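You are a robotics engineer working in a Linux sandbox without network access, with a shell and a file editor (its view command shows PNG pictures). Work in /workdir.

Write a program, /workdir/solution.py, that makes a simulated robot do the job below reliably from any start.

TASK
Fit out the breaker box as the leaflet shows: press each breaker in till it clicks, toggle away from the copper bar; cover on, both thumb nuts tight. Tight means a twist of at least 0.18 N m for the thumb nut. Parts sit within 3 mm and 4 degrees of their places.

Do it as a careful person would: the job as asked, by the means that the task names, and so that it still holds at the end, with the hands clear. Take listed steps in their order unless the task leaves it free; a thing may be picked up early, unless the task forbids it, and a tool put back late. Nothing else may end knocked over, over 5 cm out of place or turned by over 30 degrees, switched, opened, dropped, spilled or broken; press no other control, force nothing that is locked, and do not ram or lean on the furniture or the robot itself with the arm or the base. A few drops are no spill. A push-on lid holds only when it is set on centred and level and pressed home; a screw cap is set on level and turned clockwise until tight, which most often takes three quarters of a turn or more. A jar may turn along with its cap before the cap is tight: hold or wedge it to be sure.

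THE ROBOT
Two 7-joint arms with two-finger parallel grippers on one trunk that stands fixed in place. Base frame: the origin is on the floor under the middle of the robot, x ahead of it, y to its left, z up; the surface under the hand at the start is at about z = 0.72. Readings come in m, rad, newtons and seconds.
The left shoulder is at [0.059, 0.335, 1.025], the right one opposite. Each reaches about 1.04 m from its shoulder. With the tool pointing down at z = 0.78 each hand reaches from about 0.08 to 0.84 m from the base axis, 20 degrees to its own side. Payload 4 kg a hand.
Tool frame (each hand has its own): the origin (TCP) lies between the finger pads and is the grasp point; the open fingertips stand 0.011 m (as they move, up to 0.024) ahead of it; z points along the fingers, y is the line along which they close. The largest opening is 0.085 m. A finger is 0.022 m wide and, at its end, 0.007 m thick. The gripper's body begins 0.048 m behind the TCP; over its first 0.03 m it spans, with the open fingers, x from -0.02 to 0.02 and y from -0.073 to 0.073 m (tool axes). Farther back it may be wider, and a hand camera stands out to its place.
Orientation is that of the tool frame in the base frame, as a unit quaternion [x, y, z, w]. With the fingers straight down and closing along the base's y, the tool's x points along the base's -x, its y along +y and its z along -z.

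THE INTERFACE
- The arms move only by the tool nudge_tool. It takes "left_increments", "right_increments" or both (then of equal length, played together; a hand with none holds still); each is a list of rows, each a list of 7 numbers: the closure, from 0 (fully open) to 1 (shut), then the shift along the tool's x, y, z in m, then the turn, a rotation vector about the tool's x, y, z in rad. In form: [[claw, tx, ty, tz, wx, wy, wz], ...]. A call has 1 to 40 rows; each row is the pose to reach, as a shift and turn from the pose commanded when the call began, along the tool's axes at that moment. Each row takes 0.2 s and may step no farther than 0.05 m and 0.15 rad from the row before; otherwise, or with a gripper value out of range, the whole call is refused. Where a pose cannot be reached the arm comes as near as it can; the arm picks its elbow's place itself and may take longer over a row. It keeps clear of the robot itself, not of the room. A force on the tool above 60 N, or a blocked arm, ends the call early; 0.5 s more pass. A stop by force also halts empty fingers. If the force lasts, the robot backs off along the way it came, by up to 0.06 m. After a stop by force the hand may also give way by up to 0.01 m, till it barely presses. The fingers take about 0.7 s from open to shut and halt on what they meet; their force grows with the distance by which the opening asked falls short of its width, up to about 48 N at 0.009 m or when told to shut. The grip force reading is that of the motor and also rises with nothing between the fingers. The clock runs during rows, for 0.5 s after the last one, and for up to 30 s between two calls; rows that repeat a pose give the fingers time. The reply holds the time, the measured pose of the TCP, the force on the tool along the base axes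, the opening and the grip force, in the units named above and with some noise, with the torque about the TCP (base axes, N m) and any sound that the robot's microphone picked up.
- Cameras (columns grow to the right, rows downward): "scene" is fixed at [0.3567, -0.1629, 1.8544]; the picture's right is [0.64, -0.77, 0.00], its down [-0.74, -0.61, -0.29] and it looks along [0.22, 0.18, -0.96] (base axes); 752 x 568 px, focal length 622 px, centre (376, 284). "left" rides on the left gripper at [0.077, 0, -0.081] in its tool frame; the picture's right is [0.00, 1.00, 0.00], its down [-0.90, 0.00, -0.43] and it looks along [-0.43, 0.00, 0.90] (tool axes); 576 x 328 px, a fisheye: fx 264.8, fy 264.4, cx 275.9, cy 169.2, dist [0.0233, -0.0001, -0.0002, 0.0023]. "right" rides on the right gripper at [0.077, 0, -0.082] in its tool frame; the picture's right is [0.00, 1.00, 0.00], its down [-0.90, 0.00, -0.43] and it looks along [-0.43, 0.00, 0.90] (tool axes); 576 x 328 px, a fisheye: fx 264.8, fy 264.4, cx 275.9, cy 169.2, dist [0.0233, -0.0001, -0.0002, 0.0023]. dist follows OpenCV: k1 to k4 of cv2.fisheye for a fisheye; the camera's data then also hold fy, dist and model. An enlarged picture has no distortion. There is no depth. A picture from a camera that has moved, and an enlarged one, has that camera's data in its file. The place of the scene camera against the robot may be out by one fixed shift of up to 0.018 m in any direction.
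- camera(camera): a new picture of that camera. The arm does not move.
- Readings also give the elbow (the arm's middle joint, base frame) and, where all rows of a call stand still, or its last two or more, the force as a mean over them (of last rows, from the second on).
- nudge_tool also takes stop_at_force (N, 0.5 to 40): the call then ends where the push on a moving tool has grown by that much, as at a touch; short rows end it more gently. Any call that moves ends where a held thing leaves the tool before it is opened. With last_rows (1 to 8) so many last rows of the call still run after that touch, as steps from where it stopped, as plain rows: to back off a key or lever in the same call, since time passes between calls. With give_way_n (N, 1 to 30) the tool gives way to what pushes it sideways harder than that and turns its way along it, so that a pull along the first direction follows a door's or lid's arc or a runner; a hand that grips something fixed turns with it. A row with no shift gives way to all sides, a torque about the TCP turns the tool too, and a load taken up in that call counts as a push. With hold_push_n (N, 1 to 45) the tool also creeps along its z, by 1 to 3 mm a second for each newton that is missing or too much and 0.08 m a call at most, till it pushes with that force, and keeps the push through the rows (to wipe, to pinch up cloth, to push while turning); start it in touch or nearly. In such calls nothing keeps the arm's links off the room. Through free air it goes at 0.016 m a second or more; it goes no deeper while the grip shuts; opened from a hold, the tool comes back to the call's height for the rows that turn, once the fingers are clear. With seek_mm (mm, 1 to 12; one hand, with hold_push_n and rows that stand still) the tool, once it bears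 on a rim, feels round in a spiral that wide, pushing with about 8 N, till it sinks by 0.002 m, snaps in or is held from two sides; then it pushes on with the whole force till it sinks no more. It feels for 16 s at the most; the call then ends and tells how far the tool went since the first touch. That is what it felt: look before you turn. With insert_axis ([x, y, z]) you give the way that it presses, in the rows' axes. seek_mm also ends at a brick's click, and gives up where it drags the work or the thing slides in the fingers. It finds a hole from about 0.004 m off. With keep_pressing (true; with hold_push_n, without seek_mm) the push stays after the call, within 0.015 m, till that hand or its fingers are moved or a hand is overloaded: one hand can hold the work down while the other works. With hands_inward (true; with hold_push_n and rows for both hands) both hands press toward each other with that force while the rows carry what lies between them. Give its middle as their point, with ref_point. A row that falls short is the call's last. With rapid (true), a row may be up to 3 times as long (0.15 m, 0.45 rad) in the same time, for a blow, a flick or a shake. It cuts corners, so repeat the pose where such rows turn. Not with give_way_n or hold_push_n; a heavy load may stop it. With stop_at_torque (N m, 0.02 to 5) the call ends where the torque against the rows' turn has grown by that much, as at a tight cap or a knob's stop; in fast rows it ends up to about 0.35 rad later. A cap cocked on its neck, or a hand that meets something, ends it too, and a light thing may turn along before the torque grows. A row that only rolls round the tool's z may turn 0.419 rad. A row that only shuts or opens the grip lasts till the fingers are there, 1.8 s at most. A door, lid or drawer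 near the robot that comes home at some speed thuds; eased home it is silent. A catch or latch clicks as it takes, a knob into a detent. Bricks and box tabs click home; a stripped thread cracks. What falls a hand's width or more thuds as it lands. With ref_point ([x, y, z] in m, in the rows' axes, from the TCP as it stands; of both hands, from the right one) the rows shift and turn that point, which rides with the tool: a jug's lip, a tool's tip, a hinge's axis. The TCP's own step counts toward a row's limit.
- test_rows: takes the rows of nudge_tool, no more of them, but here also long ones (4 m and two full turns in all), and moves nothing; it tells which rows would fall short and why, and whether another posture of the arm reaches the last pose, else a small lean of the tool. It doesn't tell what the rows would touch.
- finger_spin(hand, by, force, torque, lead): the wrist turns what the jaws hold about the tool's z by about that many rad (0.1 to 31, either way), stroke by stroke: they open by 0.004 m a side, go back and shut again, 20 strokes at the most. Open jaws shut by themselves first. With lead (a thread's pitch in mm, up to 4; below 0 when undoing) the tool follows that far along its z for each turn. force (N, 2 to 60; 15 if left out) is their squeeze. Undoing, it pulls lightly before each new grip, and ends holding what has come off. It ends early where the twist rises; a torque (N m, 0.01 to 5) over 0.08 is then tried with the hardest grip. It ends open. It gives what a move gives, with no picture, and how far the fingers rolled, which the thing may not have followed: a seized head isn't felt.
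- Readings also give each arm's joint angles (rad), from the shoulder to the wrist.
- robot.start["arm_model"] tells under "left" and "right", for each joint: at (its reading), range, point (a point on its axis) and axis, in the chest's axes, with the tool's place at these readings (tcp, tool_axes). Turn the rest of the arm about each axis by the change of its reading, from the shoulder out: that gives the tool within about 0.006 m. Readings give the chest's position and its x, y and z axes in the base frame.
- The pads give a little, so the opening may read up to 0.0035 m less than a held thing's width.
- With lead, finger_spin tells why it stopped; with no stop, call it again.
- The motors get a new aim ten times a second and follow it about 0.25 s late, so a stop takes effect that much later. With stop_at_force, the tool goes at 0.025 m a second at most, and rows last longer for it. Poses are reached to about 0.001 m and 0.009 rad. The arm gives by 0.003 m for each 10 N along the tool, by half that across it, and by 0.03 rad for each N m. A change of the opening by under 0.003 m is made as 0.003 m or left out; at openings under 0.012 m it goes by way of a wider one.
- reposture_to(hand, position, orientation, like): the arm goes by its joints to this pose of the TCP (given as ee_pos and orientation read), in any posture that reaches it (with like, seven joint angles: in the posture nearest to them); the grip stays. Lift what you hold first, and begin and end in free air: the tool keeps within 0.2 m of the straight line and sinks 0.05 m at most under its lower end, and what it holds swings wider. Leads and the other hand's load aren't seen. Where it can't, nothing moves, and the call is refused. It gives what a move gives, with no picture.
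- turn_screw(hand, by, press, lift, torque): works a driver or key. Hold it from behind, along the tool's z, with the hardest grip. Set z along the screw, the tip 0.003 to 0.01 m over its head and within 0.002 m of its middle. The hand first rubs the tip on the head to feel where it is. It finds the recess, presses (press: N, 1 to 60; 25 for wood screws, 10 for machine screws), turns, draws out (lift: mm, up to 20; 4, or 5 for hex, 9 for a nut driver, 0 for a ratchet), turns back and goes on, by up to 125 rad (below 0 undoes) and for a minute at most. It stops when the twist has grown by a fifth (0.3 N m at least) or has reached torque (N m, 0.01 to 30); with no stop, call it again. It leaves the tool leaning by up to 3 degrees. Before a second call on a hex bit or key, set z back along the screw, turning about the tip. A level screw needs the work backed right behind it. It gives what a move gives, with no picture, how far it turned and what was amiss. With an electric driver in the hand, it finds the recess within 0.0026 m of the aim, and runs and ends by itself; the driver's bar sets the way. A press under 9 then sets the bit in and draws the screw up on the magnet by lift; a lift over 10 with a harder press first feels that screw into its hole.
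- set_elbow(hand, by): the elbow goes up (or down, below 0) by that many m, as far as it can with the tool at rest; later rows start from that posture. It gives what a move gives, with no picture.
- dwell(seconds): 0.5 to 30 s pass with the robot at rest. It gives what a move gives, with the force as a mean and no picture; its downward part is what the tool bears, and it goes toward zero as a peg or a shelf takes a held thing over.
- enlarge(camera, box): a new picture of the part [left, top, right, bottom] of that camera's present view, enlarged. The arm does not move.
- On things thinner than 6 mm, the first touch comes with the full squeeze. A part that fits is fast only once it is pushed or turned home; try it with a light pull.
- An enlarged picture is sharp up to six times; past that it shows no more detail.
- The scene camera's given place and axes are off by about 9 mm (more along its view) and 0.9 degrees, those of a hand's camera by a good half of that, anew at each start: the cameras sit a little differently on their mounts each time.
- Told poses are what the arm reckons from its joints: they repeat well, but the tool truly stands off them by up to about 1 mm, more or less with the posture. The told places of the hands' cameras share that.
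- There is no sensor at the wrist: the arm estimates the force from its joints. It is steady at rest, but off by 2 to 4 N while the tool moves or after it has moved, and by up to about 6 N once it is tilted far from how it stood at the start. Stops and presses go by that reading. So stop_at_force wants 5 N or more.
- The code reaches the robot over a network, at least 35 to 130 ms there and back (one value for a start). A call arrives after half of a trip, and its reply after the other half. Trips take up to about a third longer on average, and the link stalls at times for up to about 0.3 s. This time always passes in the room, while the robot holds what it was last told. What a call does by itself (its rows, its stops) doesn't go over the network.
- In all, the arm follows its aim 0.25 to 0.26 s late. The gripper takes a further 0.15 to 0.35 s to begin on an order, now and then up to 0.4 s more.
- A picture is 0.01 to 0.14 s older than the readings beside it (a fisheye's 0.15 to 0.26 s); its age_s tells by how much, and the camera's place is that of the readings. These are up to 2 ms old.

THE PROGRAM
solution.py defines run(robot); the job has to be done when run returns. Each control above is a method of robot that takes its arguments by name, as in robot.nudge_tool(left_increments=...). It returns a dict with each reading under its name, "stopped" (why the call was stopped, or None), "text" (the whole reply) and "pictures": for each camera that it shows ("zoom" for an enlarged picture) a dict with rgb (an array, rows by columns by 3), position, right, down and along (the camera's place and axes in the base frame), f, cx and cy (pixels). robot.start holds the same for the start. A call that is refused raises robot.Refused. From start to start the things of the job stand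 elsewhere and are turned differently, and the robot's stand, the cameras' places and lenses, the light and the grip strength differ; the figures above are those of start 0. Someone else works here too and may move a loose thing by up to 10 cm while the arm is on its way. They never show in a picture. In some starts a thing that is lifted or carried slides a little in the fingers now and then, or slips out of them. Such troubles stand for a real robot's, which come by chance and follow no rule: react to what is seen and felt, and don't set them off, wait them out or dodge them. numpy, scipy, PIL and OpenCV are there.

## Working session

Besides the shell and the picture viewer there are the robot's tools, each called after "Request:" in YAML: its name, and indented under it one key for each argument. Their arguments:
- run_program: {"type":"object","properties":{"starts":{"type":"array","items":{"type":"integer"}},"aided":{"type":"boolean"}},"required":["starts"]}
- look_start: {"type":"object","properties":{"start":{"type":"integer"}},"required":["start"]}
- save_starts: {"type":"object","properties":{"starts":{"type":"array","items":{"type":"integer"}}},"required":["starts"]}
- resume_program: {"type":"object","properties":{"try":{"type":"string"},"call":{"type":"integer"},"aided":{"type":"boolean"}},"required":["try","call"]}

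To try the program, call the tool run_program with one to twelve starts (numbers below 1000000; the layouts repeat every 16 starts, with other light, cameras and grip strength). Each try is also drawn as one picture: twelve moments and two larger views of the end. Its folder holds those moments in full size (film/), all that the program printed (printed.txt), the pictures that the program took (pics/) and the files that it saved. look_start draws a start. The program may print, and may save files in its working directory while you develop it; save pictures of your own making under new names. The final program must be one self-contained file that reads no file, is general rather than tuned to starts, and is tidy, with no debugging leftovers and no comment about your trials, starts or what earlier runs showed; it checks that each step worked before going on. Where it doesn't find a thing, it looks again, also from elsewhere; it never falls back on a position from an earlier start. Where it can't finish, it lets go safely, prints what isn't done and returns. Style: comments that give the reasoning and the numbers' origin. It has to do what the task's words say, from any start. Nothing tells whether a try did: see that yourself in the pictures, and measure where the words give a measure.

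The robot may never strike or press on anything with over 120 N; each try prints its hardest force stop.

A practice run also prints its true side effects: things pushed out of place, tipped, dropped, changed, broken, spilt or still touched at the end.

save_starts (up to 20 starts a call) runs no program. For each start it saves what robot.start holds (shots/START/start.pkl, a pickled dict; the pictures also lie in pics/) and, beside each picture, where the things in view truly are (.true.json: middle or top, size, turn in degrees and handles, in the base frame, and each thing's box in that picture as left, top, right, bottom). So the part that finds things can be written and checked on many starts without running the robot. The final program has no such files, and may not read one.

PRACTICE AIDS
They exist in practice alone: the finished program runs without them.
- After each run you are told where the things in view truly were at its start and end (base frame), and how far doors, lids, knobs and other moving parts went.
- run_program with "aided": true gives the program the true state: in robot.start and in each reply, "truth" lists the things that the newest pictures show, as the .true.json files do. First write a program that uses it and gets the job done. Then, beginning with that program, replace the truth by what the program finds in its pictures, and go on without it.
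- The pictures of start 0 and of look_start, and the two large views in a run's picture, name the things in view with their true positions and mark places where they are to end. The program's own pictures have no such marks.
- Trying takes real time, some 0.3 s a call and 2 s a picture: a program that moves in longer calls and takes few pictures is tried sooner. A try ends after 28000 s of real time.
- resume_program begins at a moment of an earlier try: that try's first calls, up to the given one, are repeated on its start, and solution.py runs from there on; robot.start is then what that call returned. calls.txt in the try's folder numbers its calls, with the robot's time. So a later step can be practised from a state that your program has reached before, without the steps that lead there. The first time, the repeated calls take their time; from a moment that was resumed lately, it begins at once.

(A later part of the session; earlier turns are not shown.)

```bash
cd /workdir && cat src/p2_vision.py src/p2b_find.py
```

```text
# ---------------------------------------------------------------------------- seeing

def told_camera(picture):
    axes = np.array([picture["right"], picture["down"], picture["along"]]).T
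    return pose(picture["position"], Rotation.from_matrix(axes).as_matrix())


class View:
    """A hand camera's picture, with the way from points to its pixels and back."""

    # Brightness, red against blue, green against both. Colour counts for more than
    # brightness, as a shadow's edge has none.
    CHANNELS = np.float32([[1 / 3, 1 / 3, 1 / 3], [0.9, 0, -0.9], [-0.5, 1, -0.5]])

    def __init__(self, picture, hand):
        self.hand, self.told = hand, told_camera(picture)
        self.tool = self.told @ inverse(hand.lens)
        self.focal = np.array([picture["f"], picture.get("fy", picture["f"])])
        self.centre = np.array([picture["cx"], picture["cy"]]) - 0.5
        self.distortion = picture.get("dist")
        self.rgb = cv2.GaussianBlur(np.float32(picture["rgb"]), (0, 0), 0.7)
        self.size = np.array(self.rgb.shape[1::-1])
        self.gripper = gripper_shape(round(hand.read("grip_width") / MM))
        self.tints = {}

    @cached_property
    def unblocked(self):
        """The pixels that show the room, and neither the hand nor the picture's rim."""
        grid = np.stack(np.meshgrid(*(np.linspace(0, n - 1, n // 4) for n in self.size)), axis=-1)
        free = self.shows(self.camera[:3, 3] + 0.3 * self.rays(grid.reshape(-1, 2)))
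        free = np.uint8(free.reshape(grid.shape[:2]))
        return cv2.resize(free, self.size, interpolation=cv2.INTER_NEAREST) > 0

    @property
    def camera(self):
        return self.told @ self.hand.mount

    def bend(self, angle):
        return angle * np.polyval(np.r_[self.distortion[::-1], 1], angle ** 2)

    def pixels(self, local):
        """Pixels of points in the camera's frame."""
        across, depth = local[..., :2], local[..., 2:]
        if self.distortion is None:
            return across / np.maximum(depth, 1e-4) * self.focal + self.centre
        angle = np.arctan2(np.linalg.norm(across, axis=-1, keepdims=True), depth)
        return unit(across) * self.bend(angle) * self.focal + self.centre

    def project(self, points):
        return self.pixels(apply(inverse(self.camera), points))

    def rays(self, pixels):
        across = (np.asarray(pixels) - self.centre) / self.focal
        radius = np.linalg.norm(across, axis=-1, keepdims=True)
        if self.distortion is None:
            angle = np.arctan(radius)
        else:
            table = np.linspace(0, 1.5, 200)
            angle = np.interp(radius, self.bend(table), table)
        return np.concatenate([unit(across) * np.sin(angle), np.cos(angle)], -1) @ self.camera[:3, :3].T

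    def ground(self, pixels, height):
        """Where the pixels' rays come down to a height."""
        eye, rays = self.camera[:3, 3], self.rays(pixels)
        return eye + rays * (height - eye[2]) / np.minimum(rays[..., 2:], -0.05)

    def framed(self, points):
        """Whether the points lie in the picture; the fisheye's ends 60 degrees off its axis."""
        local = apply(inverse(self.camera), points)
        pixels = self.pixels(local)
        return (np.all((pixels > 3) & (pixels < self.size - 4), axis=-1)
                & (unit(local)[..., 2] > 0.52))

    def shows(self, points, others=()):
        """Whether the points lie in the picture and behind neither the hand nor a thing."""
        eye, seen = self.camera[:3, 3], self.framed(points)
        for shape, place, margin in [(self.gripper, self.tool, 1.0 * MM),
                                     *((thing.shape, thing.pose, 0.0) for thing in others)]:
            back = inverse(place)
            seen[seen] = ~shape.hides(apply(back, eye), apply(back, points[seen]), margin)
        return seen

    def sample(self, image, pixels):
        flat = np.float32(pixels).reshape(len(pixels), -1, 2)
        values = cv2.remap(image, flat, None, cv2.INTER_LINEAR, borderMode=cv2.BORDER_REPLICATE)
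        return values.reshape(pixels.shape[:-1] + image.shape[2:])

    def visible_edges(self, shape, place, others):
        """The indices of the shape's edge samples that this view should show."""
        eye = apply(inverse(place), self.camera[:3, 3])
        sight = unit(eye - shape.points)
        first, second = (np.sum(normal * sight, axis=1) for normal in shape.normals)
        sharp = np.sum(shape.normals[0] * shape.normals[1], axis=1) < 0.6
        # A crease shows if a face beside it does, a round surface only at its outline.
        shown = (first * second <= 0) | (sharp & (np.minimum(first, second) > 0.15))
        shown &= np.abs(np.sum(shape.tangents * sight, axis=1)) < 0.95
        index = np.flatnonzero(shown)
        index = index[~shape.hides(eye, shape.points[index])]
        points = apply(place, shape.points[index])
        return index[self.framed(points) if others is None else self.shows(points, others)]

    def match(self, shape, place, index, reach):
        """Looks across each edge sample, as far as reach, for the picture's own edge.

        Gives the samples in the camera's frame, the direction looked in, the distance
        found along it, that distance's standard error, how clear the edge is (0 to 1),
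        and how surely it should show: one with the thing itself behind it often doesn't.
        """
        relative = inverse(self.camera) @ place
        local = apply(relative, shape.points[index])
        tangents = shape.tangents[index] @ relative[:3, :3].T
        across = unit(np.cross(tangents, local))
        pixels = self.pixels(local)
        along = unit(self.pixels(local + 1e-4 * tangents) - pixels)
        normal = along[:, ::-1] * [1, -1]
        scale = np.sum((self.pixels(local + 1e-4 * across) - pixels) * normal, axis=1) / 1e-4
        normal, scale = normal * np.sign(scale)[:, None], np.abs(scale)
        span = np.maximum(reach * scale, 2.0)
        stride = np.maximum(span / 14, 0.75)[:, None]
        offsets = np.arange(-16, 17) * stride
        grid = (pixels[:, None, None] + offsets[:, :, None, None] * normal[:, None, None]
                + np.array([-1.5, 0, 1.5])[:, None] * along[:, None, None])
        profile = self.sample(self.rgb, grid).mean(axis=2) @ self.CHANNELS.T
        change = profile[:, 2:] - profile[:, :-2]
        strength = np.linalg.norm(change, axis=2)
        middle, left, right = strength[:, 1:-1], strength[:, :-2], strength[:, 2:]
        # Contrast is taken against the local brightness, so black on dark grey counts too.
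        contrast = middle / (profile[:, 2:-2, 0] + 40)
        clear = np.clip((contrast - 0.025) / 0.1, 0, None) ** 0.5
        nearness = np.exp(-0.7 * (offsets[:, 2:-2] / span[:, None]) ** 2)
        merit = clear * nearness * ((middle >= left) & (middle > right)
                                    & (np.abs(offsets[:, 2:-2]) <= span[:, None]))
        best = np.arange(len(index)), merit.argmax(axis=1)
        fraction = 0.5 * (right - left)[best] / np.maximum((2 * middle - left - right)[best], 1e-3)
        found = offsets[:, 2:-2][best] + np.clip(fraction, -0.5, 0.5) * stride[:, 0]
        # Half a pixel, and 0.3 mm for the model and for the arm's own reckoning.
        error = np.hypot(0.5 / scale, 0.3 * MM)
        eye = apply(inverse(place), self.camera[:3, 3])
        inner = shape.hides(eye, 2 * shape.points[index] - eye)
        return (local, across, found / scale, error, np.minimum(clear[best], 1) * (merit[best] > 0),
                np.where(inner, 0.3, 1.0))


def robust_step(table, reach, stiffness, total):
    """One round of least squares, which lets go of edges that don't go with the rest.

    Each row of the table holds an edge sample's derivatives, then what match found.
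    Gives the step, and the share of the samples that bear it out.
    """
    jacobian, (distance, error, clear, due) = table[:, :-4], table[:, -4:].T
    step = np.zeros(len(total))
    for softness in (0.9, 0.45, 0.3, 0.3):
        excess = (distance - jacobian @ step) / np.maximum(1.5 * error, softness * reach)
        # Samples along one edge share their errors, so each counts for a fifth.
        weighted = jacobian.T * clear / (5 * error ** 2 * (1 + excess ** 2) ** 2)
        step = np.linalg.solve(weighted @ jacobian + stiffness, weighted @ distance - stiffness @ total)
    return step, np.average(clear * (np.abs(distance - jacobian @ step) < 2 * error), weights=due)


def moved(place, step, pivot):
    """A pose shifted, and turned about a point of its own, along the base's axes."""
    centre = shift(*apply(place, pivot))
    return centre @ from_vector(step) @ inverse(centre) @ place


def fit(shape, place, views, leeway, reaches, others=(), axes=np.eye(3)):
    """Moves a shape till its edges lie on those in the views.

    leeway: how far (one sigma) it may lie off the given place, along and about the
    axes. reaches: how far to look for the edges, round by round, in mm.
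    Gives the pose and the share of the visible edges that the pictures bear out.
    """
    frame = np.kron(np.eye(2), axes)
    stiffness, total, support = frame @ np.diag(1 / np.square(leeway)) @ frame.T, np.zeros(6), 0.0
    for reach in np.array(reaches) * MM:
        shown = [(view, view.visible_edges(shape, place, others)) for view in views]
        shown = [(view, index) for view, index in shown if len(index) >= 8]
        if not shown:
            return place, 0.0
        parts = []
        for view, index in shown:
            local, across, *rest = view.match(shape, place, index, reach)
            lever = apply(view.camera, local) - apply(place, shape.middle)
            across = across @ view.camera[:3, :3].T
            parts.append(np.column_stack([across, np.cross(lever, across), *rest]))
        step, support = robust_step(np.vstack(parts), reach, stiffness, total)
        place, total = moved(place, step, shape.middle), total + step
    return place, support


def calibrate(hand, views, box, reaches, leeway):
    """Fits how the camera sits on its mount, and with it the box's pose.

    The pads fix the camera's place. The box, level and seen from several sides, fixes
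    its turn. The mount is off by some 5 mm and 0.5 degrees.
    """
    stiffness = np.diag(1 / np.square(np.r_[[6 * MM] * 3, [0.6 * DEG] * 3, leeway]))
    total = np.zeros(6)
    for reach in np.array(reaches) * MM:
        parts = []
        for view, on_box in product(views, (False, True) if box is not None else (False,)):
            shape, place = (BOX, box) if on_box else (PADS, view.tool)
            index = view.visible_edges(shape, place, () if on_box else None)
            if len(index) >= 8:
                local, across, *rest = view.match(shape, place, index, reach)
                way = across @ view.camera[:3, :3].T * on_box
                lever = apply(view.camera, local) - apply(place, shape.middle)
                parts.append(np.column_stack([-across, -np.cross(local, across),
                                              way, np.cross(lever, way), *rest]))
        if not parts:
            return box, 0.0
        table = np.vstack(parts)
        step, support = robust_step(table, reach, stiffness, np.r_[to_vector(hand.mount), total])
        hand.mount, total = hand.mount @ from_vector(step[:6]), total + step[6:]
        if box is not None:
            box = moved(box, step[6:], BOX.middle)
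    return box, support


# ---------------------------------------------------------------------------- finding things

def ramp(value, low, high):
    return np.clip((value - low) / (high - low), 0, 1)


def tint(name, rgb):
    """How well white-balanced pixels go with a colour, from 0 to 1.

    The bounds lie midway between what the pictures show of it and of the things around it.
    """
    r, g, b = np.moveaxis(rgb, -1, 0)
    wood = ramp((r - b) / (r + b + 20), 0.06, 0.12)
    brass = ramp((g - b) / (g + b + 20), 0.18, 0.26) * (r > 0.95 * g)
    return {"wood": lambda: wood,
            "grey": lambda: 1 - wood,
            "black": lambda: np.maximum((1 - wood) * ramp(g, 165, 125), ramp(g, 75, 55)),
            "dark": lambda: (1 - wood) * ramp(g, 110, 70),
            "white": lambda: (1 - wood) * ramp(g, 65, 100),
            "blue": lambda: ramp((b - r) / (b + 20), 0.17, 0.3),
            "green": lambda: ramp((g - np.maximum(r, b)) / (g + 20), 0.06, 0.14),
            "red": lambda: ramp((r - g - 1.5 * np.abs(g - b)) / (r + 20), 0.12, 0.25),
            "copper": lambda: ramp((r - g) / (r + 20), 0.22, 0.32),
            "brass": lambda: brass,
            "no brass": lambda: 1 - brass}[name]()


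def lattice(x, y, z):
    return block(x, y, z) * MM


class Kind:
    """What the things of one sort look like and how they may lie.

    paints: (colour, points that show it, weight); the first one is looked for first.
    rests: the ways it may lie, as turns; leans: the ways it may also have fallen.
    yaws, grain: how many headings to guess, and how far apart.
    tries: how many of the guesses at one spot to fit.
    """

    def __init__(self, name, shape, paints, rests, leans, yaws, grain, tries=12):
        self.name, self.shape, self.paints = name, shape, paints
        self.yaws, self.grain, self.tries = yaws, grain, tries
        self.rests, self.leans = ([shift(z=-apply(way, shape.corners)[:, 2].min()) @ way for way in ways]
                                  for ways in (rests, leans))


ON_SIDES = [turn(y=np.pi / 2), turn(y=-np.pi / 2)]
ON_ENDS = [turn(x=np.pi / 2), turn(x=-np.pi / 2)]
ANY_WAY_UP = [turn(*swing(unit(up), (0, 0, 1))) if up[:2].any() else turn(x=np.pi * (up[2] < 0))
              for up in block(*[(-1, -0.4, 0, 0.4, 1)] * 3) if np.abs(up).max() == 1]


def breaker_kind(name, slots, body, toggle):
    sides = np.array([-1, 1]) * (slots * PITCH / 2 - 4)
    inside = np.vstack([lattice(sides, (-33, -11, 11, 33), (13, 29, 46)),
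                        lattice(sides, (-32, -8, 16), (4,)), lattice(sides, (-16, 14), (58,))])
    paints = [(toggle, lattice(sides - np.sign(sides) * 3.5, (-12, -8), (72,)), 1), (body, inside, 3)]
    kind = Kind(name, breaker_shape(slots, body == "white"), paints,
                [np.eye(4), *ON_SIDES, *ON_ENDS], ANY_WAY_UP, 24, 4 * MM)
    kind.slots = slots
    return kind


DOUBLE = breaker_kind("double breaker", 2, "black", "green")
GROUND_FAULT = breaker_kind("ground-fault breaker", 1, "white", "red")
SINGLE = breaker_kind("single breaker", 1, "black", "blue")
# From left to right, as the leaflet shows.
ROW = [DOUBLE, GROUND_FAULT, SINGLE, SINGLE, GROUND_FAULT, SINGLE, SINGLE]

NUT_KIND = Kind("thumb nut", NUT, [("brass", circle(9, 11.5, count=8)[1:] * MM, 2),
                                   ("no brass", lattice((-15, 15), (-15, 15), (-4, 26)), 1)],
                [turn(y=-angle * DEG) for angle in (0, 90, 180, 55)],
                [turn(y=-angle * DEG) for angle in range(0, 181, 18)], 12, 4 * MM, tries=26)
COVER_KIND = Kind("cover", COVER, [
    ("dark", lattice((-22, 0, 22), (HANDLE_Y,), (20,)), 1),
    ("dark", lattice((-22, 0, 22), (-HANDLE_Y,), (20,)), 1),
    ("white", lattice((-145, -105, -65, 65, 105, 145), (-75, -30, 30, 75), (PLATE,)), 3),
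    ("wood", lattice((-80, -40, 0, 40, 80), (0,), (PLATE,)), 1)], [np.eye(4)],
    [turn(x * DEG, y * DEG) for x, y in ((0, 13), (0, 24), (22, 0), (40, 0), (15, 13), (-15, 13))], 72, 8 * MM)
BOX_KIND = Kind("box", BOX, [
    ("copper", lattice(np.arange(-96, 97, 24), (29.5,), (20,)), 2),
    ("dark", lattice(np.arange(-96, 97, 48), (-25, 5), (SEAT,)), 1),
    ("grey", lattice((-143, -70, 0, 70, 143), (-73, 73), (BOX_TOP,)), 1)], [np.eye(4)], [], 72, 8 * MM)

# The parts in the order in which they go in, and their poses in the box.
KIT = [*ROW, COVER_KIND, NUT_KIND, NUT_KIND]
SEATS = [*(shift(*slot_seat(sum(kind.slots for kind in ROW[:k]), ROW[k].slots) * MM) for k in range(len(ROW))),
         shift(z=BOX_TOP * MM), *(shift(side * STUD_X * MM, 0, NUT_SEAT * MM) for side in (-1, 1))]


class Thing:
    def __init__(self, kind, place, shape=None):
        self.kind, self.pose = kind, place
        self.shape = shape or kind.shape

    @property
    def middle(self):
        return apply(self.pose, self.shape.middle)


def colour_at(views, colour, points, others=()):
    """The colour's match at the points in each view, and whether that view shows them."""
    flat = points.reshape(-1, 3)
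    values, seen = np.zeros((2, len(views), len(flat)), np.float32)
    for k, view in enumerate(views):
        if colour not in view.tints:
            view.tints[colour] = tint(colour, view.rgb * view.hand.balance)
        column, row = np.clip(np.rint(view.project(flat)).astype(int), 0, view.size - 1).T
        seen[k] = view.unblocked[row, column] & (view.shows(flat, others) if others else True)
        values[k] = view.tints[colour][row, column] * seen[k]
    shape = (len(views), *points.shape[:-1])
    return values.reshape(shape), seen.reshape(shape)


def likeness(kind, places, views, others=()):
    """How well the colours in the views go with a thing at each of the poses, from 0 to 1."""
    total = 0
    for colour, points, weight in kind.paints:
        world = points @ places[:, :3, :3].transpose(0, 2, 1) + places[:, None, :3, 3]
        values, seen = colour_at(views, colour, world, others)
        total += weight * values.sum(axis=(0, 2)) / np.maximum(seen.sum(axis=(0, 2)), len(points) / 2)
    return total / sum(weight for *_, weight in kind.paints)


def guesses(kind, views, centre, extent, level, others, rests):
    """Poses within the extent of the centre that the colours allow, the likeliest first."""
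    colour, points, _ = kind.paints[0]
    axes = [np.arange(c - e, c + e, kind.grain) for c, e in zip(centre, extent)]
    found, scores = [np.empty((0, 4, 4))], [[]]
    for rest in rests:
        # The mark is the first paint's uppermost part, which the thing itself is least apt to hide.
        marks = apply(rest, points)
        mark = marks[marks[:, 2] > marks[:, 2].max() - 5 * MM].mean(axis=0)
        grid = np.stack(np.meshgrid(*axes, [level + mark[2]]), axis=-1).reshape(-1, 3)
        grid = grid[colour_at(views, colour, grid)[0].max(axis=0) > 0.5]
        values, seen = colour_at(views, colour, grid, others)
        # Even so, it may show in no more than a quarter of the views.
        grid = grid[values.sum(axis=0) > 0.24 * np.maximum(seen.sum(axis=0), 1)]
        if len(grid) == 0:
            continue
        round_from_above = kind.shape is NUT and abs(rest[2, 2]) > 0.99
        for yaw in np.linspace(0, 2 * np.pi, 1 if round_from_above else kind.yaws, endpoint=False):
            places = np.tile(turn(z=yaw) @ shift(*-mark) @ rest, (len(grid), 1, 1))
            places[:, :3, 3] += grid
            found.append(places)
            scores.append(likeness(kind, places, views))
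    scores = np.concatenate(scores)
    order = np.argsort(-scores)
    return np.vstack(found)[order[scores[order] > 0.55]]


def tumbled_guesses(kind, views, centre, extent, table, things, others, known):
    """Poses in which a thing may have come to lie on other things, the likeliest first.

    Two views have to agree on where its mark is. It is turned every way about that, and
    has to touch what lies under it, give or take the 10 mm that a guess may be off.
    known: the poses of its like, whose marks are not to be taken for its own.
    """
    colour, points, _ = kind.paints[0]
    mark = points.mean(axis=0)
    axes = [np.arange(c - e, c + e, kind.grain) for c, e in zip(centre, extent)]
    ground = np.stack(np.meshgrid(*axes, [table]), axis=-1).reshape(-1, 3)
    # The seated breakers' toggles are 0.1 m over the table.
    layers = (ground + (0, 0, height) for height in np.arange(kind.grain, 0.1 + 1.3 * kind.shape.radius, kind.grain))
    grid = np.vstack([layer[colour_at(views, colour, layer)[0].sum(axis=0) > 1.2] for layer in layers])
    values, seen = colour_at(views, colour, grid, others)
    for (k, view), place in product(enumerate(views), known):
        eye = view.camera[:3, 3]
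        miss = np.linalg.norm(np.cross(unit(grid - eye), apply(place, mark) - eye), axis=1)
        seen[k] *= miss > np.linalg.norm(points[0] - mark) + 6 * MM
    votes = np.sum((values - 0.2) * seen, axis=0)
    grid, votes = grid[votes > 0.9], votes[votes > 0.9]
    turns = np.array([turn(z=yaw) @ pose(rotation=lean[:3, :3]) @ shift(*-mark)
                      for yaw in np.linspace(0, 2 * np.pi, kind.yaws, endpoint=False) for lean in kind.leans])
    found = [np.empty((0, 4, 4))]
    while len(grid) and len(found) <= 8:
        distances = np.linalg.norm(grid - grid[votes.argmax()], axis=1)
        spot = grid[(distances < 20 * MM) & (votes > votes.max() - 0.4)].mean(axis=0)
        places = shift(*spot) @ turns
        room = Terrain(things, table, spot[2] + 5 * MM).headroom(places, kind.shape.skin[::5])[0]
        places = places[np.abs(room + 2 * MM) < 10 * MM]
        scores = likeness(kind, places, views)
        found.append(places[np.argsort(-scores)[:np.sum(scores > 0.5)]])
        grid, votes = grid[distances > 25 * MM], votes[distances > 25 * MM]
    return np.vstack(found)


# How far a guess may be off. What lies over the board's edge leans by up to 20 degrees.
ROUGH = [8 * MM] * 3 + [15 * DEG] * 3
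ROUGH_LEVEL = [15 * MM, 15 * MM, 6 * MM, 0.1 * DEG, 0.1 * DEG, 10 * DEG]
SURE = 0.6                                 # true fits rate 0.7 to 1, false ones under 0.5


def merit(kind, place, views, leeway, reaches, others):
    """Fits a pose, and rates it by its edges.

    The colours only have to go along, as a thing hides up to a third of its own paints,
    and a white breaker's sides mirror the wood.
    """
    place, support = fit(kind.shape, place, views, leeway, reaches, others)
    colours = ramp(likeness(kind, place[None], views, others)[0], 0.2, 0.45 if kind is GROUND_FAULT else 0.65)
    if kind is NUT_KIND:                   # brass may glare white, and nothing else has its shape
        colours = max(colours, ramp(support, 0.8, 0.9))
    return support * colours, place


def right_way_up(nut, view):
    """A nut's pose, turned over about its disc if a close view shows that face of it."""
    over, sight = shift(z=(HUB + NUT_TOP) * MM) @ turn(x=np.pi), view.camera[:3, 3] - nut[:3, 3]
    facing = nut[:3, 2] @ unit(sight)
    plain = nut if facing > 0 else nut @ over
    bore, sink = (fit(rim, place, [view], [0.3 * MM] * 3 + [0.1 * DEG] * 3, (1, 1))[1]
                  for rim, place in ((BORE, plain), (COUNTERSINK, plain @ over)))
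    if abs(facing) < 0.5 or view.focal[0] * MM / np.linalg.norm(sight) < 2 or max(bore, sink) < 0.6:
        return nut
    # The bore's edge shows from both sides, the countersink's rates 0.5 at most on the wrong one.
    return plain if bore > sink + 0.25 else plain @ over


def best_views(views, thing, others):
    """The three nearest views that show a third of a thing, or else the last one."""
    points = apply(thing.pose, thing.shape.skin[::20])
    return sorted((view for view in views if view.shows(points, others).mean() > 0.33),
                  key=lambda view: np.linalg.norm(view.camera[:3, 3] - thing.middle))[:3] or views[-1:]


def find(kind, views, centre, extent, level, others=(), most=1):
    """The things of a kind that the views show at rest near the centre, at about a level."""
    return sift(kind, guesses(kind, views, centre[:2], extent, level, others, kind.rests), views, others, most, kind.tries)


def sift(kind, places, views, others, most, patience, jostles=0):
    """The things that the views show at about some of these poses, the surest first.

    most: how many there can be; five more spots than that are tried, with so many poses each.
    jostles: how often the best fits are tried anew from close by, as clutter may have misled them.
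    """
    leeway, chance = ROUGH_LEVEL if kind is BOX_KIND else ROUGH, np.random.default_rng(0)
    mark, results, kept = kind.paints[0][1].mean(axis=0), [], []
    for _ in range(most + 5):
        if len(places) == 0:
            break
        # Take the guesses round the best one's mark, and of those each way of lying once.
        marks = places[:, :3, :3] @ mark + places[:, :3, 3]
        near = np.linalg.norm((marks - marks[0])[:, :2], axis=1) < 16 * MM
        group, places, tries = places[near], places[~near], []
        while len(group) and len(tries) < patience:
            tries.append(group[0])
            group = group[np.sum(group[:, :3, :3] * group[0, :3, :3], axis=(1, 2)) < 1 + 2 * np.cos(20 * DEG)]
        useful = best_views(views, Thing(kind, tries[0]), others)
        rated = [merit(kind, place, useful, leeway, (9, 6, 4, 2.5), others) for place in tries]
        rated = [merit(kind, place, useful, leeway, (4, 3, 2, 1.5, 1.5), others)
                 for _, place in sorted(rated, key=lambda pair: -pair[0])[:4 + jostles]]
        for left in range(jostles, 0, -1):
            rated.sort(key=lambda pair: -pair[0])
            for k, (value, place) in enumerate(rated[:left + 2]):
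                guess = moved(place, chance.normal(0, [2.5 * MM] * 3 + [6 * DEG] * 3), mark)
                rated[k] = max(rated[k], merit(kind, guess, useful, leeway, (6, 4, 3, 2, 1.5, 1.5), others),
                               key=lambda pair: pair[0])
        results += [(value, Thing(kind, place)) for value, place in rated if value > SURE]
        kept = []
        for value, thing in sorted(results, key=lambda pair: -pair[0]):
            if not any(overlap(thing, other) for other in (*kept, *others)):
                kept.append(thing)
        if jostles and len(kept) >= most:  # such a search is slow, so it ends as soon as it can
            break
    return kept


def overlap(a, b):
    """Whether two things would take up the same room."""
    inner = a.shape.middle + 0.6 * (a.shape.skin - a.shape.middle)
    return np.mean(b.shape.depths(apply(inverse(b.pose) @ a.pose, inner)).min(axis=1) < 0) > 0.05
```

```bash
cd /workdir && cat src/p3_arm.py src/p4_plan.py
```

```text
# ---------------------------------------------------------------------------- the arms

OPEN = 0.085
# Elbow up, wrist bent downward. The arms mirror each other, so both take these angles.
EASY_POSTURE = np.array([0.0, 0.8, -0.3, 1.3, 0.1, 1.1, 0.0])
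# Planned postures keep off the joints' ends, and off the stretched elbow and wrist. Nor do
# they bend the wrist upward, as the way there leads through the stretched one.
JOINT_LOW = np.array([-2.0, 0.05, -2.0, 0.22, -1.5, 0.35, -2.85])
JOINT_HIGH = np.array([2.0, 1.60, 2.0, 2.35, 1.5, 1.92, 2.85])


class Kinematics:
    """The arm model of robot.start, for many postures at once."""

    def __init__(self, model, chest):
        self.at = np.array(model["at"])
        self.points = apply(chest, model["point"])
        self.axes = unit(np.array(model["axis"]) @ chest[:3, :3].T)
        self.tool = chest @ pose(model["tcp"], np.array(model["tool_axes"]).T)
        self.cross = np.array([np.cross(np.eye(3), axis) for axis in self.axes])
        self.sense = np.sign(self.axes[6] @ self.tool[:3, 2])      # of the last joint, about the tool's z

    def forward(self, joints):
        """Tool poses, with a point and the direction of each joint's axis."""
        count = len(joints)
        rotation, offset = np.tile(np.eye(3), (count, 1, 1)), np.zeros((count, 3))
        points, axes = np.empty((count, 7, 3)), np.empty((count, 7, 3))
        for j, cross in enumerate(self.cross):
            points[:, j] = rotation @ self.points[j] + offset
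            axes[:, j] = rotation @ self.axes[j]
            angle = (joints[:, j] - self.at[j])[:, None, None]
            rotation = rotation @ (np.eye(3) + np.sin(angle) * cross
                                   + (1 - np.cos(angle)) * (cross @ cross))
            offset = points[:, j] - rotation @ self.points[j]
        chain = np.tile(np.eye(4), (count, 1, 1))
        chain[:, :3, :3], chain[:, :3, 3] = rotation, offset
        return chain @ self.tool, points, axes

    def solve(self, targets, any_roll=False):
        """Postures for the tool poses, and what each costs (infinite: out of reach)."""
        targets = np.asarray(targets)
        joints = np.tile(EASY_POSTURE, (len(targets), 1))
        for step in range(45):
            tools, points, axes = self.forward(joints)
            # The last joint only rolls the tool, so it is set outright.
            relative = tools[:, :3, :3].transpose(0, 2, 1) @ targets[:, :3, :3]
            roll = np.arctan2(relative[:, 1, 0] - relative[:, 0, 1],
                              relative[:, 0, 0] + relative[:, 1, 1])
            miss = np.concatenate([targets[:, :3, 3] - tools[:, :3, 3],
                                   0.3 * (targets[:, :3, 2] - tools[:, :3, 2])], axis=1)
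            if step == 44:
                break
            axes, points = axes[:, :6], points[:, :6]
            jacobian = np.concatenate([np.cross(axes, tools[:, None, :3, 3] - points),
                                       0.3 * np.cross(axes, tools[:, None, :3, 2])], axis=2)
            ease = (0.15 if step < 30 else 0.0) * (EASY_POSTURE - joints)[:, :6]
            normal = jacobian @ jacobian.transpose(0, 2, 1) + 3e-4 * np.eye(6)
            left = miss - np.einsum("nji,nj->ni", jacobian, ease)
            change = ease + np.linalg.solve(normal, jacobian @ left[:, :, None])[:, :, 0]
            change *= np.minimum(1, 0.4 / np.maximum(np.abs(change).max(1, keepdims=True), 1e-9))
            joints[:, :6] = np.clip(joints[:, :6] + change, JOINT_LOW[:6], JOINT_HIGH[:6])
        joints[:, 6] = roll * self.sense
        # How far wrist or tool go over to the other side, where the other hand waits 0.49 m out.
        across = np.max(-np.sign(self.points[1, 1]) * np.c_[points[:, 5, 1], tools[:, 1, 3]], axis=1)
        reached = ((np.linalg.norm(miss, axis=1) < 1.0 * MM) & (across < 0.36)
                   & (any_roll | (np.abs(joints[:, 6]) < JOINT_HIGH[6]))
                   & (points[:, 3, 2] > 1.0)            # the elbow well over the table
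                   & (points[:, 5, 0] > 0.22))          # the wrist clear of the trunk
        room = np.minimum(joints - JOINT_LOW, JOINT_HIGH - joints)
        cost = (np.maximum(0.4 - room, 0).sum(axis=1) * 2 + 10 * np.maximum(across - 0.2, 0)
                + 0.15 * np.sum((joints - EASY_POSTURE)[:, :6] ** 2, axis=1))
        return joints, np.where(reached, cost, np.inf)


class Hand:
    """One arm with its gripper and camera. It keeps track of the commanded pose."""

    def __init__(self, robot, name, readings):
        self.robot, self.name, self.readings = robot, name, readings
        self.side = 1 if name == "left" else -1
        chest = pose(readings["chest position"], np.array(readings["chest axes"]).T)
        self.kinematics = Kinematics(robot.start["arm_model"][name], chest)
        self.commanded = self.tool
        self.opening = OPEN
        self.load = None                   # the thing held
        self.grasp = None                  # how it was taken
        self.hold = np.eye(4)              # its pose in the tool frame
        self.clicked = False               # whether a click was heard since this was reset
        self.lens = inverse(self.tool) @ told_camera(robot.start["pictures"][name])
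        self.mount = np.eye(4)             # the camera's true pose within its told one
        self.balance = np.ones(3, np.float32)
        self.first_view = View(robot.start["pictures"][name], self)

    def read(self, key):
        return self.readings[f"{self.name}_{key}"]

    @property
    def tool(self):
        return pose(self.read("ee_pos"), Rotation.from_quat(self.read("orientation")).as_matrix())

    def call(self, control, **arguments):
        try:
            reply = getattr(self.robot, control)(**arguments)
        except self.robot.Refused as refusal:
            raise Trouble(f"{control} was refused: {refusal}") from refusal
        self.readings.update({k: v for k, v in reply.items() if k != "pictures"})
        self.clicked |= "snap" in str(reply.get("heard"))
        return reply

    def look(self, point=None, radius=1.0):
        """An enlarged picture of what lies within the radius of a point, or of all ahead."""
        fisheye = self.first_view
        local = (0, 0, 1) if point is None else apply(inverse(self.tool @ self.lens @ self.mount), point)
        half = np.clip(fisheye.focal[0] * np.arctan2(radius, np.linalg.norm(local)), 30, 160)
        centre = np.clip(fisheye.pixels(np.array(local, float)), half, fisheye.size - half)
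        box = [int(value) for value in (*(centre - half), *(centre + half))]
        return View(self.call("enlarge", camera=self.name, box=box)["pictures"]["zoom"], self)

    def rows(self, poses, stride=0.045):
        """Rows through the poses, within 0.05 m and 0.15 rad of each other."""
        origin, rows, last = inverse(self.commanded), [], np.zeros(6)
        for target in poses:
            vector = to_vector(origin @ target)
            step = vector - last
            count = int(max(np.linalg.norm(step[:3]) / stride, np.linalg.norm(step[3:]) / 0.14)) + 1
            rows += [[1 - self.opening / OPEN, *(last + step * k / count).tolist()]
                     for k in range(1, count + 1)]
            last = vector
        return rows

    def play(self, poses, settle=0, stride=0.045, **options):
        """Goes through the poses, in as many calls as it takes, till a call is stopped."""
        poses = list(poses) + [poses[-1]] * settle
        while poses:
            count = 1                      # a rotation vector flips at pi: stay under that
            while (count < len(poses) and gap(self.commanded, poses[count])[1] < 2.4
                   and len(self.rows(poses[:count + 1], stride)) <= 40):
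                count += 1
            reply = self.call("nudge_tool", **options,
                              **{f"{self.name}_increments": self.rows(poses[:count], stride)})
            self.commanded, poses = poses[count - 1], poses[count:]
            if reply["stopped"] or not self.is_at(self.commanded, 6 * MM, 3 * DEG):
                self.commanded = self.tool
                break
        return reply

    def feel(self, target, force, slack=2.5 * MM):
        """Goes to a pose till it touches.

        The force is only reckoned, and now and then stops the tool in free air. So a stop
        that is more than the slack short of the pose counts only the third time.
        """
        for _ in range(3):
            reply = self.play([target], settle=1, stop_at_force=force)
            if self.is_at(target, slack) or "force" not in (reply["stopped"] or ""):
                break
        return reply

    def is_at(self, target, distance=2.5 * MM, angle=1.5 * DEG):
        return np.all(np.less(gap(target, self.tool), (distance, angle)))

    def set_opening(self, opening):
        """Opens or shuts the fingers where the hand is, and tells their true opening."""
        self.opening = float(np.clip(opening, 0.0, OPEN))
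        self.play([self.commanded], settle=2)
        return self.read("grip_width")


# ---------------------------------------------------------------------------- planning

class Terrain:
    """The heights of all that stands on the table, in cells of 2 mm; of what reaches down below a level, if given."""

    CELL, CORNER, SIZE = 2 * MM, np.array([0.1, -0.9]), (550, 900)
    MARGINS = (1, 3, 6)                    # cells by which the things are taken to be wider

    def __init__(self, things, table, below=np.inf):
        self.heights = np.full(self.SIZE, table, np.float32)
        for thing in things:
            for hull in thing.shape.hulls:
                corners = self.cells(apply(thing.pose, hull.points))
                area = tuple(slice(along.min(), along.max() + 1) for along in corners)
                ground = np.moveaxis(np.mgrid[area], 0, -1) * self.CELL + self.CORNER
                planes = hull.equations @ inverse(thing.pose)
                rise = np.where(np.abs(planes[:, 2]) < 1e-6, 1e-6, planes[:, 2])
                levels = -(ground @ planes[:, :2].T + planes[:, 3]) / rise
                top, bottom = levels[..., rise > 0].min(axis=-1), levels[..., rise < 0].max(axis=-1)
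                self.heights[area] = np.maximum(self.heights[area], np.where(bottom <= np.minimum(top, below), top, 0))
        self.widened = [cv2.dilate(self.heights, cv2.getStructuringElement(cv2.MORPH_ELLIPSE, (2 * m + 1,) * 2))
                        for m in self.MARGINS]

    def cells(self, points):
        index = np.rint((points[..., :2] - self.CORNER) / self.CELL).astype(np.int32)
        return tuple(np.clip(index[..., k], 0, self.SIZE[k] - 1) for k in (0, 1))

    def headroom(self, poses, points):
        """For each margin and pose, how far the lowest of the points stays over the terrain."""
        result = np.empty((len(self.MARGINS), len(poses)))
        for k, place in enumerate(poses):
            world = apply(place, points)
            cells = self.cells(world)
            result[:, k] = [np.min(world[:, 2] - heights[cells]) for heights in self.widened]
        return result


@lru_cache(maxsize=None)
def hand_points(*openings):
    """Points all over the hand, at each of these openings in mm."""
    return np.vstack([gripper_shape(round(opening)).skin for opening in openings] + [WRIST.skin])


class Grasp:
    """A way to hold a thing: its fingertips' middle in mm, their direction, and the closing axis."""

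    def __init__(self, tip, forward, closing, width, cost, play=7.0, final=False):
        forward, closing = np.array(forward, float), np.array(closing, float)
        self.tool = pose(np.array(tip) * MM - fingertip(width * MM) * forward,
                         np.array([np.cross(closing, forward), closing, forward]).T)
        self.width, self.opening = width, min(width + 2 * play, OPEN / MM)
        self.cost, self.final = cost, final


def leaning(angle, toward):
    """The way that fingers point which come from above, but lean toward a level direction."""
    return -np.sin(angle * DEG) * np.array(toward) - np.cos(angle * DEG) * np.array([0, 0, 1])


def breaker_grasps(slots):
    """A pad is 22 mm wide, and its corners stay 2.5 mm off the shoulders and off the table."""
    half, grasps = slots * PITCH / 2, []
    for flip in (1, -1):
        along = (0, flip, 0)
        # Only the nose, taken straight from above, leaves room for the neighbours in the box.
        grasps += [Grasp((0, 0, SHOULDER + 2), (0, 0, -1), along, 40, 0.0, final=True)]
        for side in (1, -1):
            for angle in (35, 45, 55, 70, 90, 110, 125):
                sin, cos = np.sin(angle * DEG), abs(np.cos(angle * DEG))
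                x = side * max(2.5 - half + 11 * cos, -9 * sin)
                forward = leaning(angle, (side, 0, 0))
                grasps += [Grasp((x, 0, 30 + 8 * forward[2]), forward, along, 74, 0.3)]
                if angle <= 90:
                    grasps += [Grasp((x, 0, SHOULDER + 2.5 + 11 * sin), forward, along, 40, 0.5)]
            # From a shoulder to the base or the notch, where both of its ends are blocked.
            for (end, low), lean in product(((-34, 0.0), (35, 8.5)), (-25, 0, 25)):
                sin, cos = np.sin(lean * DEG), np.cos(lean * DEG)
                if lean * end >= 0:
                    grasps += [Grasp((side * max(2.5 - half + 11 * abs(sin), -9), end, (SHOULDER + low) / 2),
                                     (-side * cos, -sin, 0), (0, 0, flip), SHOULDER - low, 1.5)]
        # Across its thickness, for one that stands on an end or on its head.
        for angle in range(-135, 181, 45):
            forward = leaning(angle, (0, 1, 0))
            grasps += [Grasp((0, 0, 32) - 2 * forward, forward, (flip, 0, 0), 2 * half, 1.0)]
    return grasps


def nut_grasps():
    """Across the knurled disc, which lies 5 to 17 mm over the hub's end; on its side, also by its faces."""
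    grasps = [Grasp((0, 0, NUT_TOP / 2) + 2.5 * forward, forward, (0, 0, sign), NUT_TOP, 1.0)
              for angle, sign in product(np.arange(-45, 46, 15) * DEG, (1, -1))
              for forward in [np.array([-np.cos(angle), np.sin(angle), 0])]]
    for yaw in np.arange(12) * 30 * DEG:
        toward, closing = np.array([np.cos(yaw), np.sin(yaw), 0]), (-np.sin(yaw), np.cos(yaw), 0)
        grasps += [Grasp((0, 0, 7.5), (0, 0, -1), closing, 26, 0.0, final=True)]
        for angle, sign in product((20, 35, 45, 55, 70, 90, 110, 125, 135, 145, 160), (1, -1)):
            sin = np.sin(angle * DEG)
            clear = max(7.5, 2.5 + 11 * sin)
            height = clear if angle < 60 else 11 if angle < 120 else NUT_TOP - clear
            grasps += [Grasp((0, 0, height) - 4 * sin * toward, leaning(angle, toward),
                             sign * np.array(closing), 26, 0.5 + 0.5 * (angle > 120))]
    return grasps


GRASPS = {kind: breaker_grasps(kind.slots) for kind in ROW}
GRASPS[NUT_KIND] = nut_grasps()
GRASPS[COVER_KIND] = [Grasp((0, side * HANDLE_Y, PLATE + 3), (0, 0, -1), (0, flip, 0), 12, 0.0, 10, True)
                      for side, flip in product((1, -1), repeat=2)]

ENTRY = shift(z=-25 * MM)                  # the last stretch to a grasp runs along the fingers
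HOVER = shift(z=55 * MM)                   # and the one before it straight down


def grasp_costs(hands, terrain, tools, points, free=False):
    """What it costs each hand to come to each tool pose; infinite where it can't.

    With free, the room at these poses is known to be enough and isn't checked.
    """
    costs = np.full((len(hands), len(tools)), np.inf)
    index = np.flatnonzero(tools[:, 2, 2] < -np.cos(63 * DEG))
    crowding = np.zeros(len(tools))
    for stage in () if free else (np.eye(4), shift(z=-12 * MM), ENTRY):
        room = terrain.headroom(tools[index] @ stage, points)
        tight = (room[1] < 0.5 * MM) * 1.5 + (room[2] < 0) * 0.4 + (room[0] < 1.5 * MM) * 0.5
        crowding[index] = np.maximum(crowding[index], tight)
        index = index[room[0] > 0.3 * MM]
    if len(index):
        for k, hand in enumerate(hands):
            low = hand.kinematics.solve(tools[index])[1]
            high = hand.kinematics.solve(HOVER @ tools[index] @ ENTRY)[1]
            costs[k, index] = np.maximum(low, high) + crowding[index]
    return costs


class Plan:
    """The cheapest ways to get a thing to its goal, by way of resting places if need be.

    places[0] is the goal. value[p] is what it costs to go on from place p, and
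    onward[h, g] what it costs once hand h holds the thing by grasp g.
    """

    REGRASP = 4.0                          # the cost of setting a thing down and taking it anew

    def __init__(self, hands, terrain, kind, goal, rests):
        self.hands, self.grasps = hands, GRASPS[kind]
        self.places = np.array([goal, *rests])
        costs = np.concatenate([self.costs(terrain, self.places[:1], goal=True),
                                self.costs(terrain, self.places[1:])], axis=2)
        self.value = np.r_[0, np.full(len(rests), np.inf)]
        for _ in range(4):
            self.onward = np.min(costs + self.value, axis=2)
            self.value[1:] = self.REGRASP + np.min(costs + self.onward[:, :, None], axis=(0, 1))[1:]

    def costs(self, terrain, places, goal=False):
        """By hand, grasp and place."""
        costs = np.full((len(self.hands), len(self.grasps), len(places)), np.inf)
        for size in {(grasp.width, grasp.opening) for grasp in self.grasps}:
            group = [k for k, grasp in enumerate(self.grasps)
                     if (grasp.width, grasp.opening) == size and (grasp.final or not goal)]
            if group:
                tools = np.concatenate([places @ self.grasps[k].tool for k in group])
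                found = grasp_costs(self.hands, terrain, tools, hand_points(*size), goal)
                costs[:, group] = found.reshape(len(self.hands), len(group), len(places))
        return costs + np.array([grasp.cost for grasp in self.grasps])[:, None] / 2


def ways_to(hand, end):
    """Ways from the hand's pose to another, the plainest first."""
    def lean(tool):
        return turn(*swing((0, 0, -1), tool[:3, 2]))

    start = hand.commanded
    first, last = (heading(inverse(lean(tool)) @ tool @ FINGERS_DOWN) for tool in (start, end))
    least = (last - first + np.pi) % (2 * np.pi) - np.pi
    # Straight or bent toward the middle of the arm's reach, and either way round the upright.
    for bend, yaw in product((0, 0.5, 1), (least, least - np.copysign(2 * np.pi, least))):
        count = int(max(gap(start, end)[0] / 0.03, (abs(yaw) + gap(lean(start), lean(end))[1]) / 0.13)) + 1
        way = []
        for share in np.linspace(0, 1, count + 1):
            blend = (1 - share) * start + share * end
            blend[:2, 3] += bend * np.sin(np.pi * share) * ([0.48, 0.22 * hand.side] - blend[:2, 3])
            way.append(shift(*blend[:3, 3]) @ lean(blend) @ turn(z=first + share * yaw) @ FINGERS_DOWN)
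        yield np.array(way)
    # Else the way on which each joint turns evenly, as that stays within their ranges.
    first, last = hand.kinematics.solve([start, end])[0]
    first[6] += 2 * np.pi * np.round((hand.read("joint angles")[6] - first[6]) / (2 * np.pi))
    count = int(np.max(np.abs(last - first) / ([0.04] * 6 + [0.13]))) + 1
    yield np.array([start, *hand.kinematics.forward(np.linspace(first, last, count + 1))[0][1:]])


def lifted(way, terrain, points):
    """The way raised till it passes 25 mm over everything, with slopes of 1 in 1."""
    need = way[:, 2, 3] + np.maximum(25 * MM - terrain.headroom(way, points)[-1], 0)
    steps = np.arange(len(way))
    raised = way.copy()
    raised[:, 2, 3] = np.max(need - 0.025 * np.maximum(np.abs(steps - steps[:, None]) - 1, 0), axis=1)
    return raised


def can_follow(hand, way):
    """Whether the arm reaches all of a way, and its last joint gets round without meeting its end."""
    joints, costs = hand.kinematics.solve(way, any_roll=True)
    roll, now = np.unwrap(joints[:, 6]), hand.read("joint angles")[6]
    roll += 2 * np.pi * np.round((now - roll[0]) / (2 * np.pi))
    limit = max(JOINT_HIGH[6], abs(roll[0])) + 0.1
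    return (np.isfinite(costs[2:-2]).all() and np.abs(np.diff(roll)).max() < 1
            and np.abs(roll).max() < limit and abs(roll[-1]) < np.pi)
```

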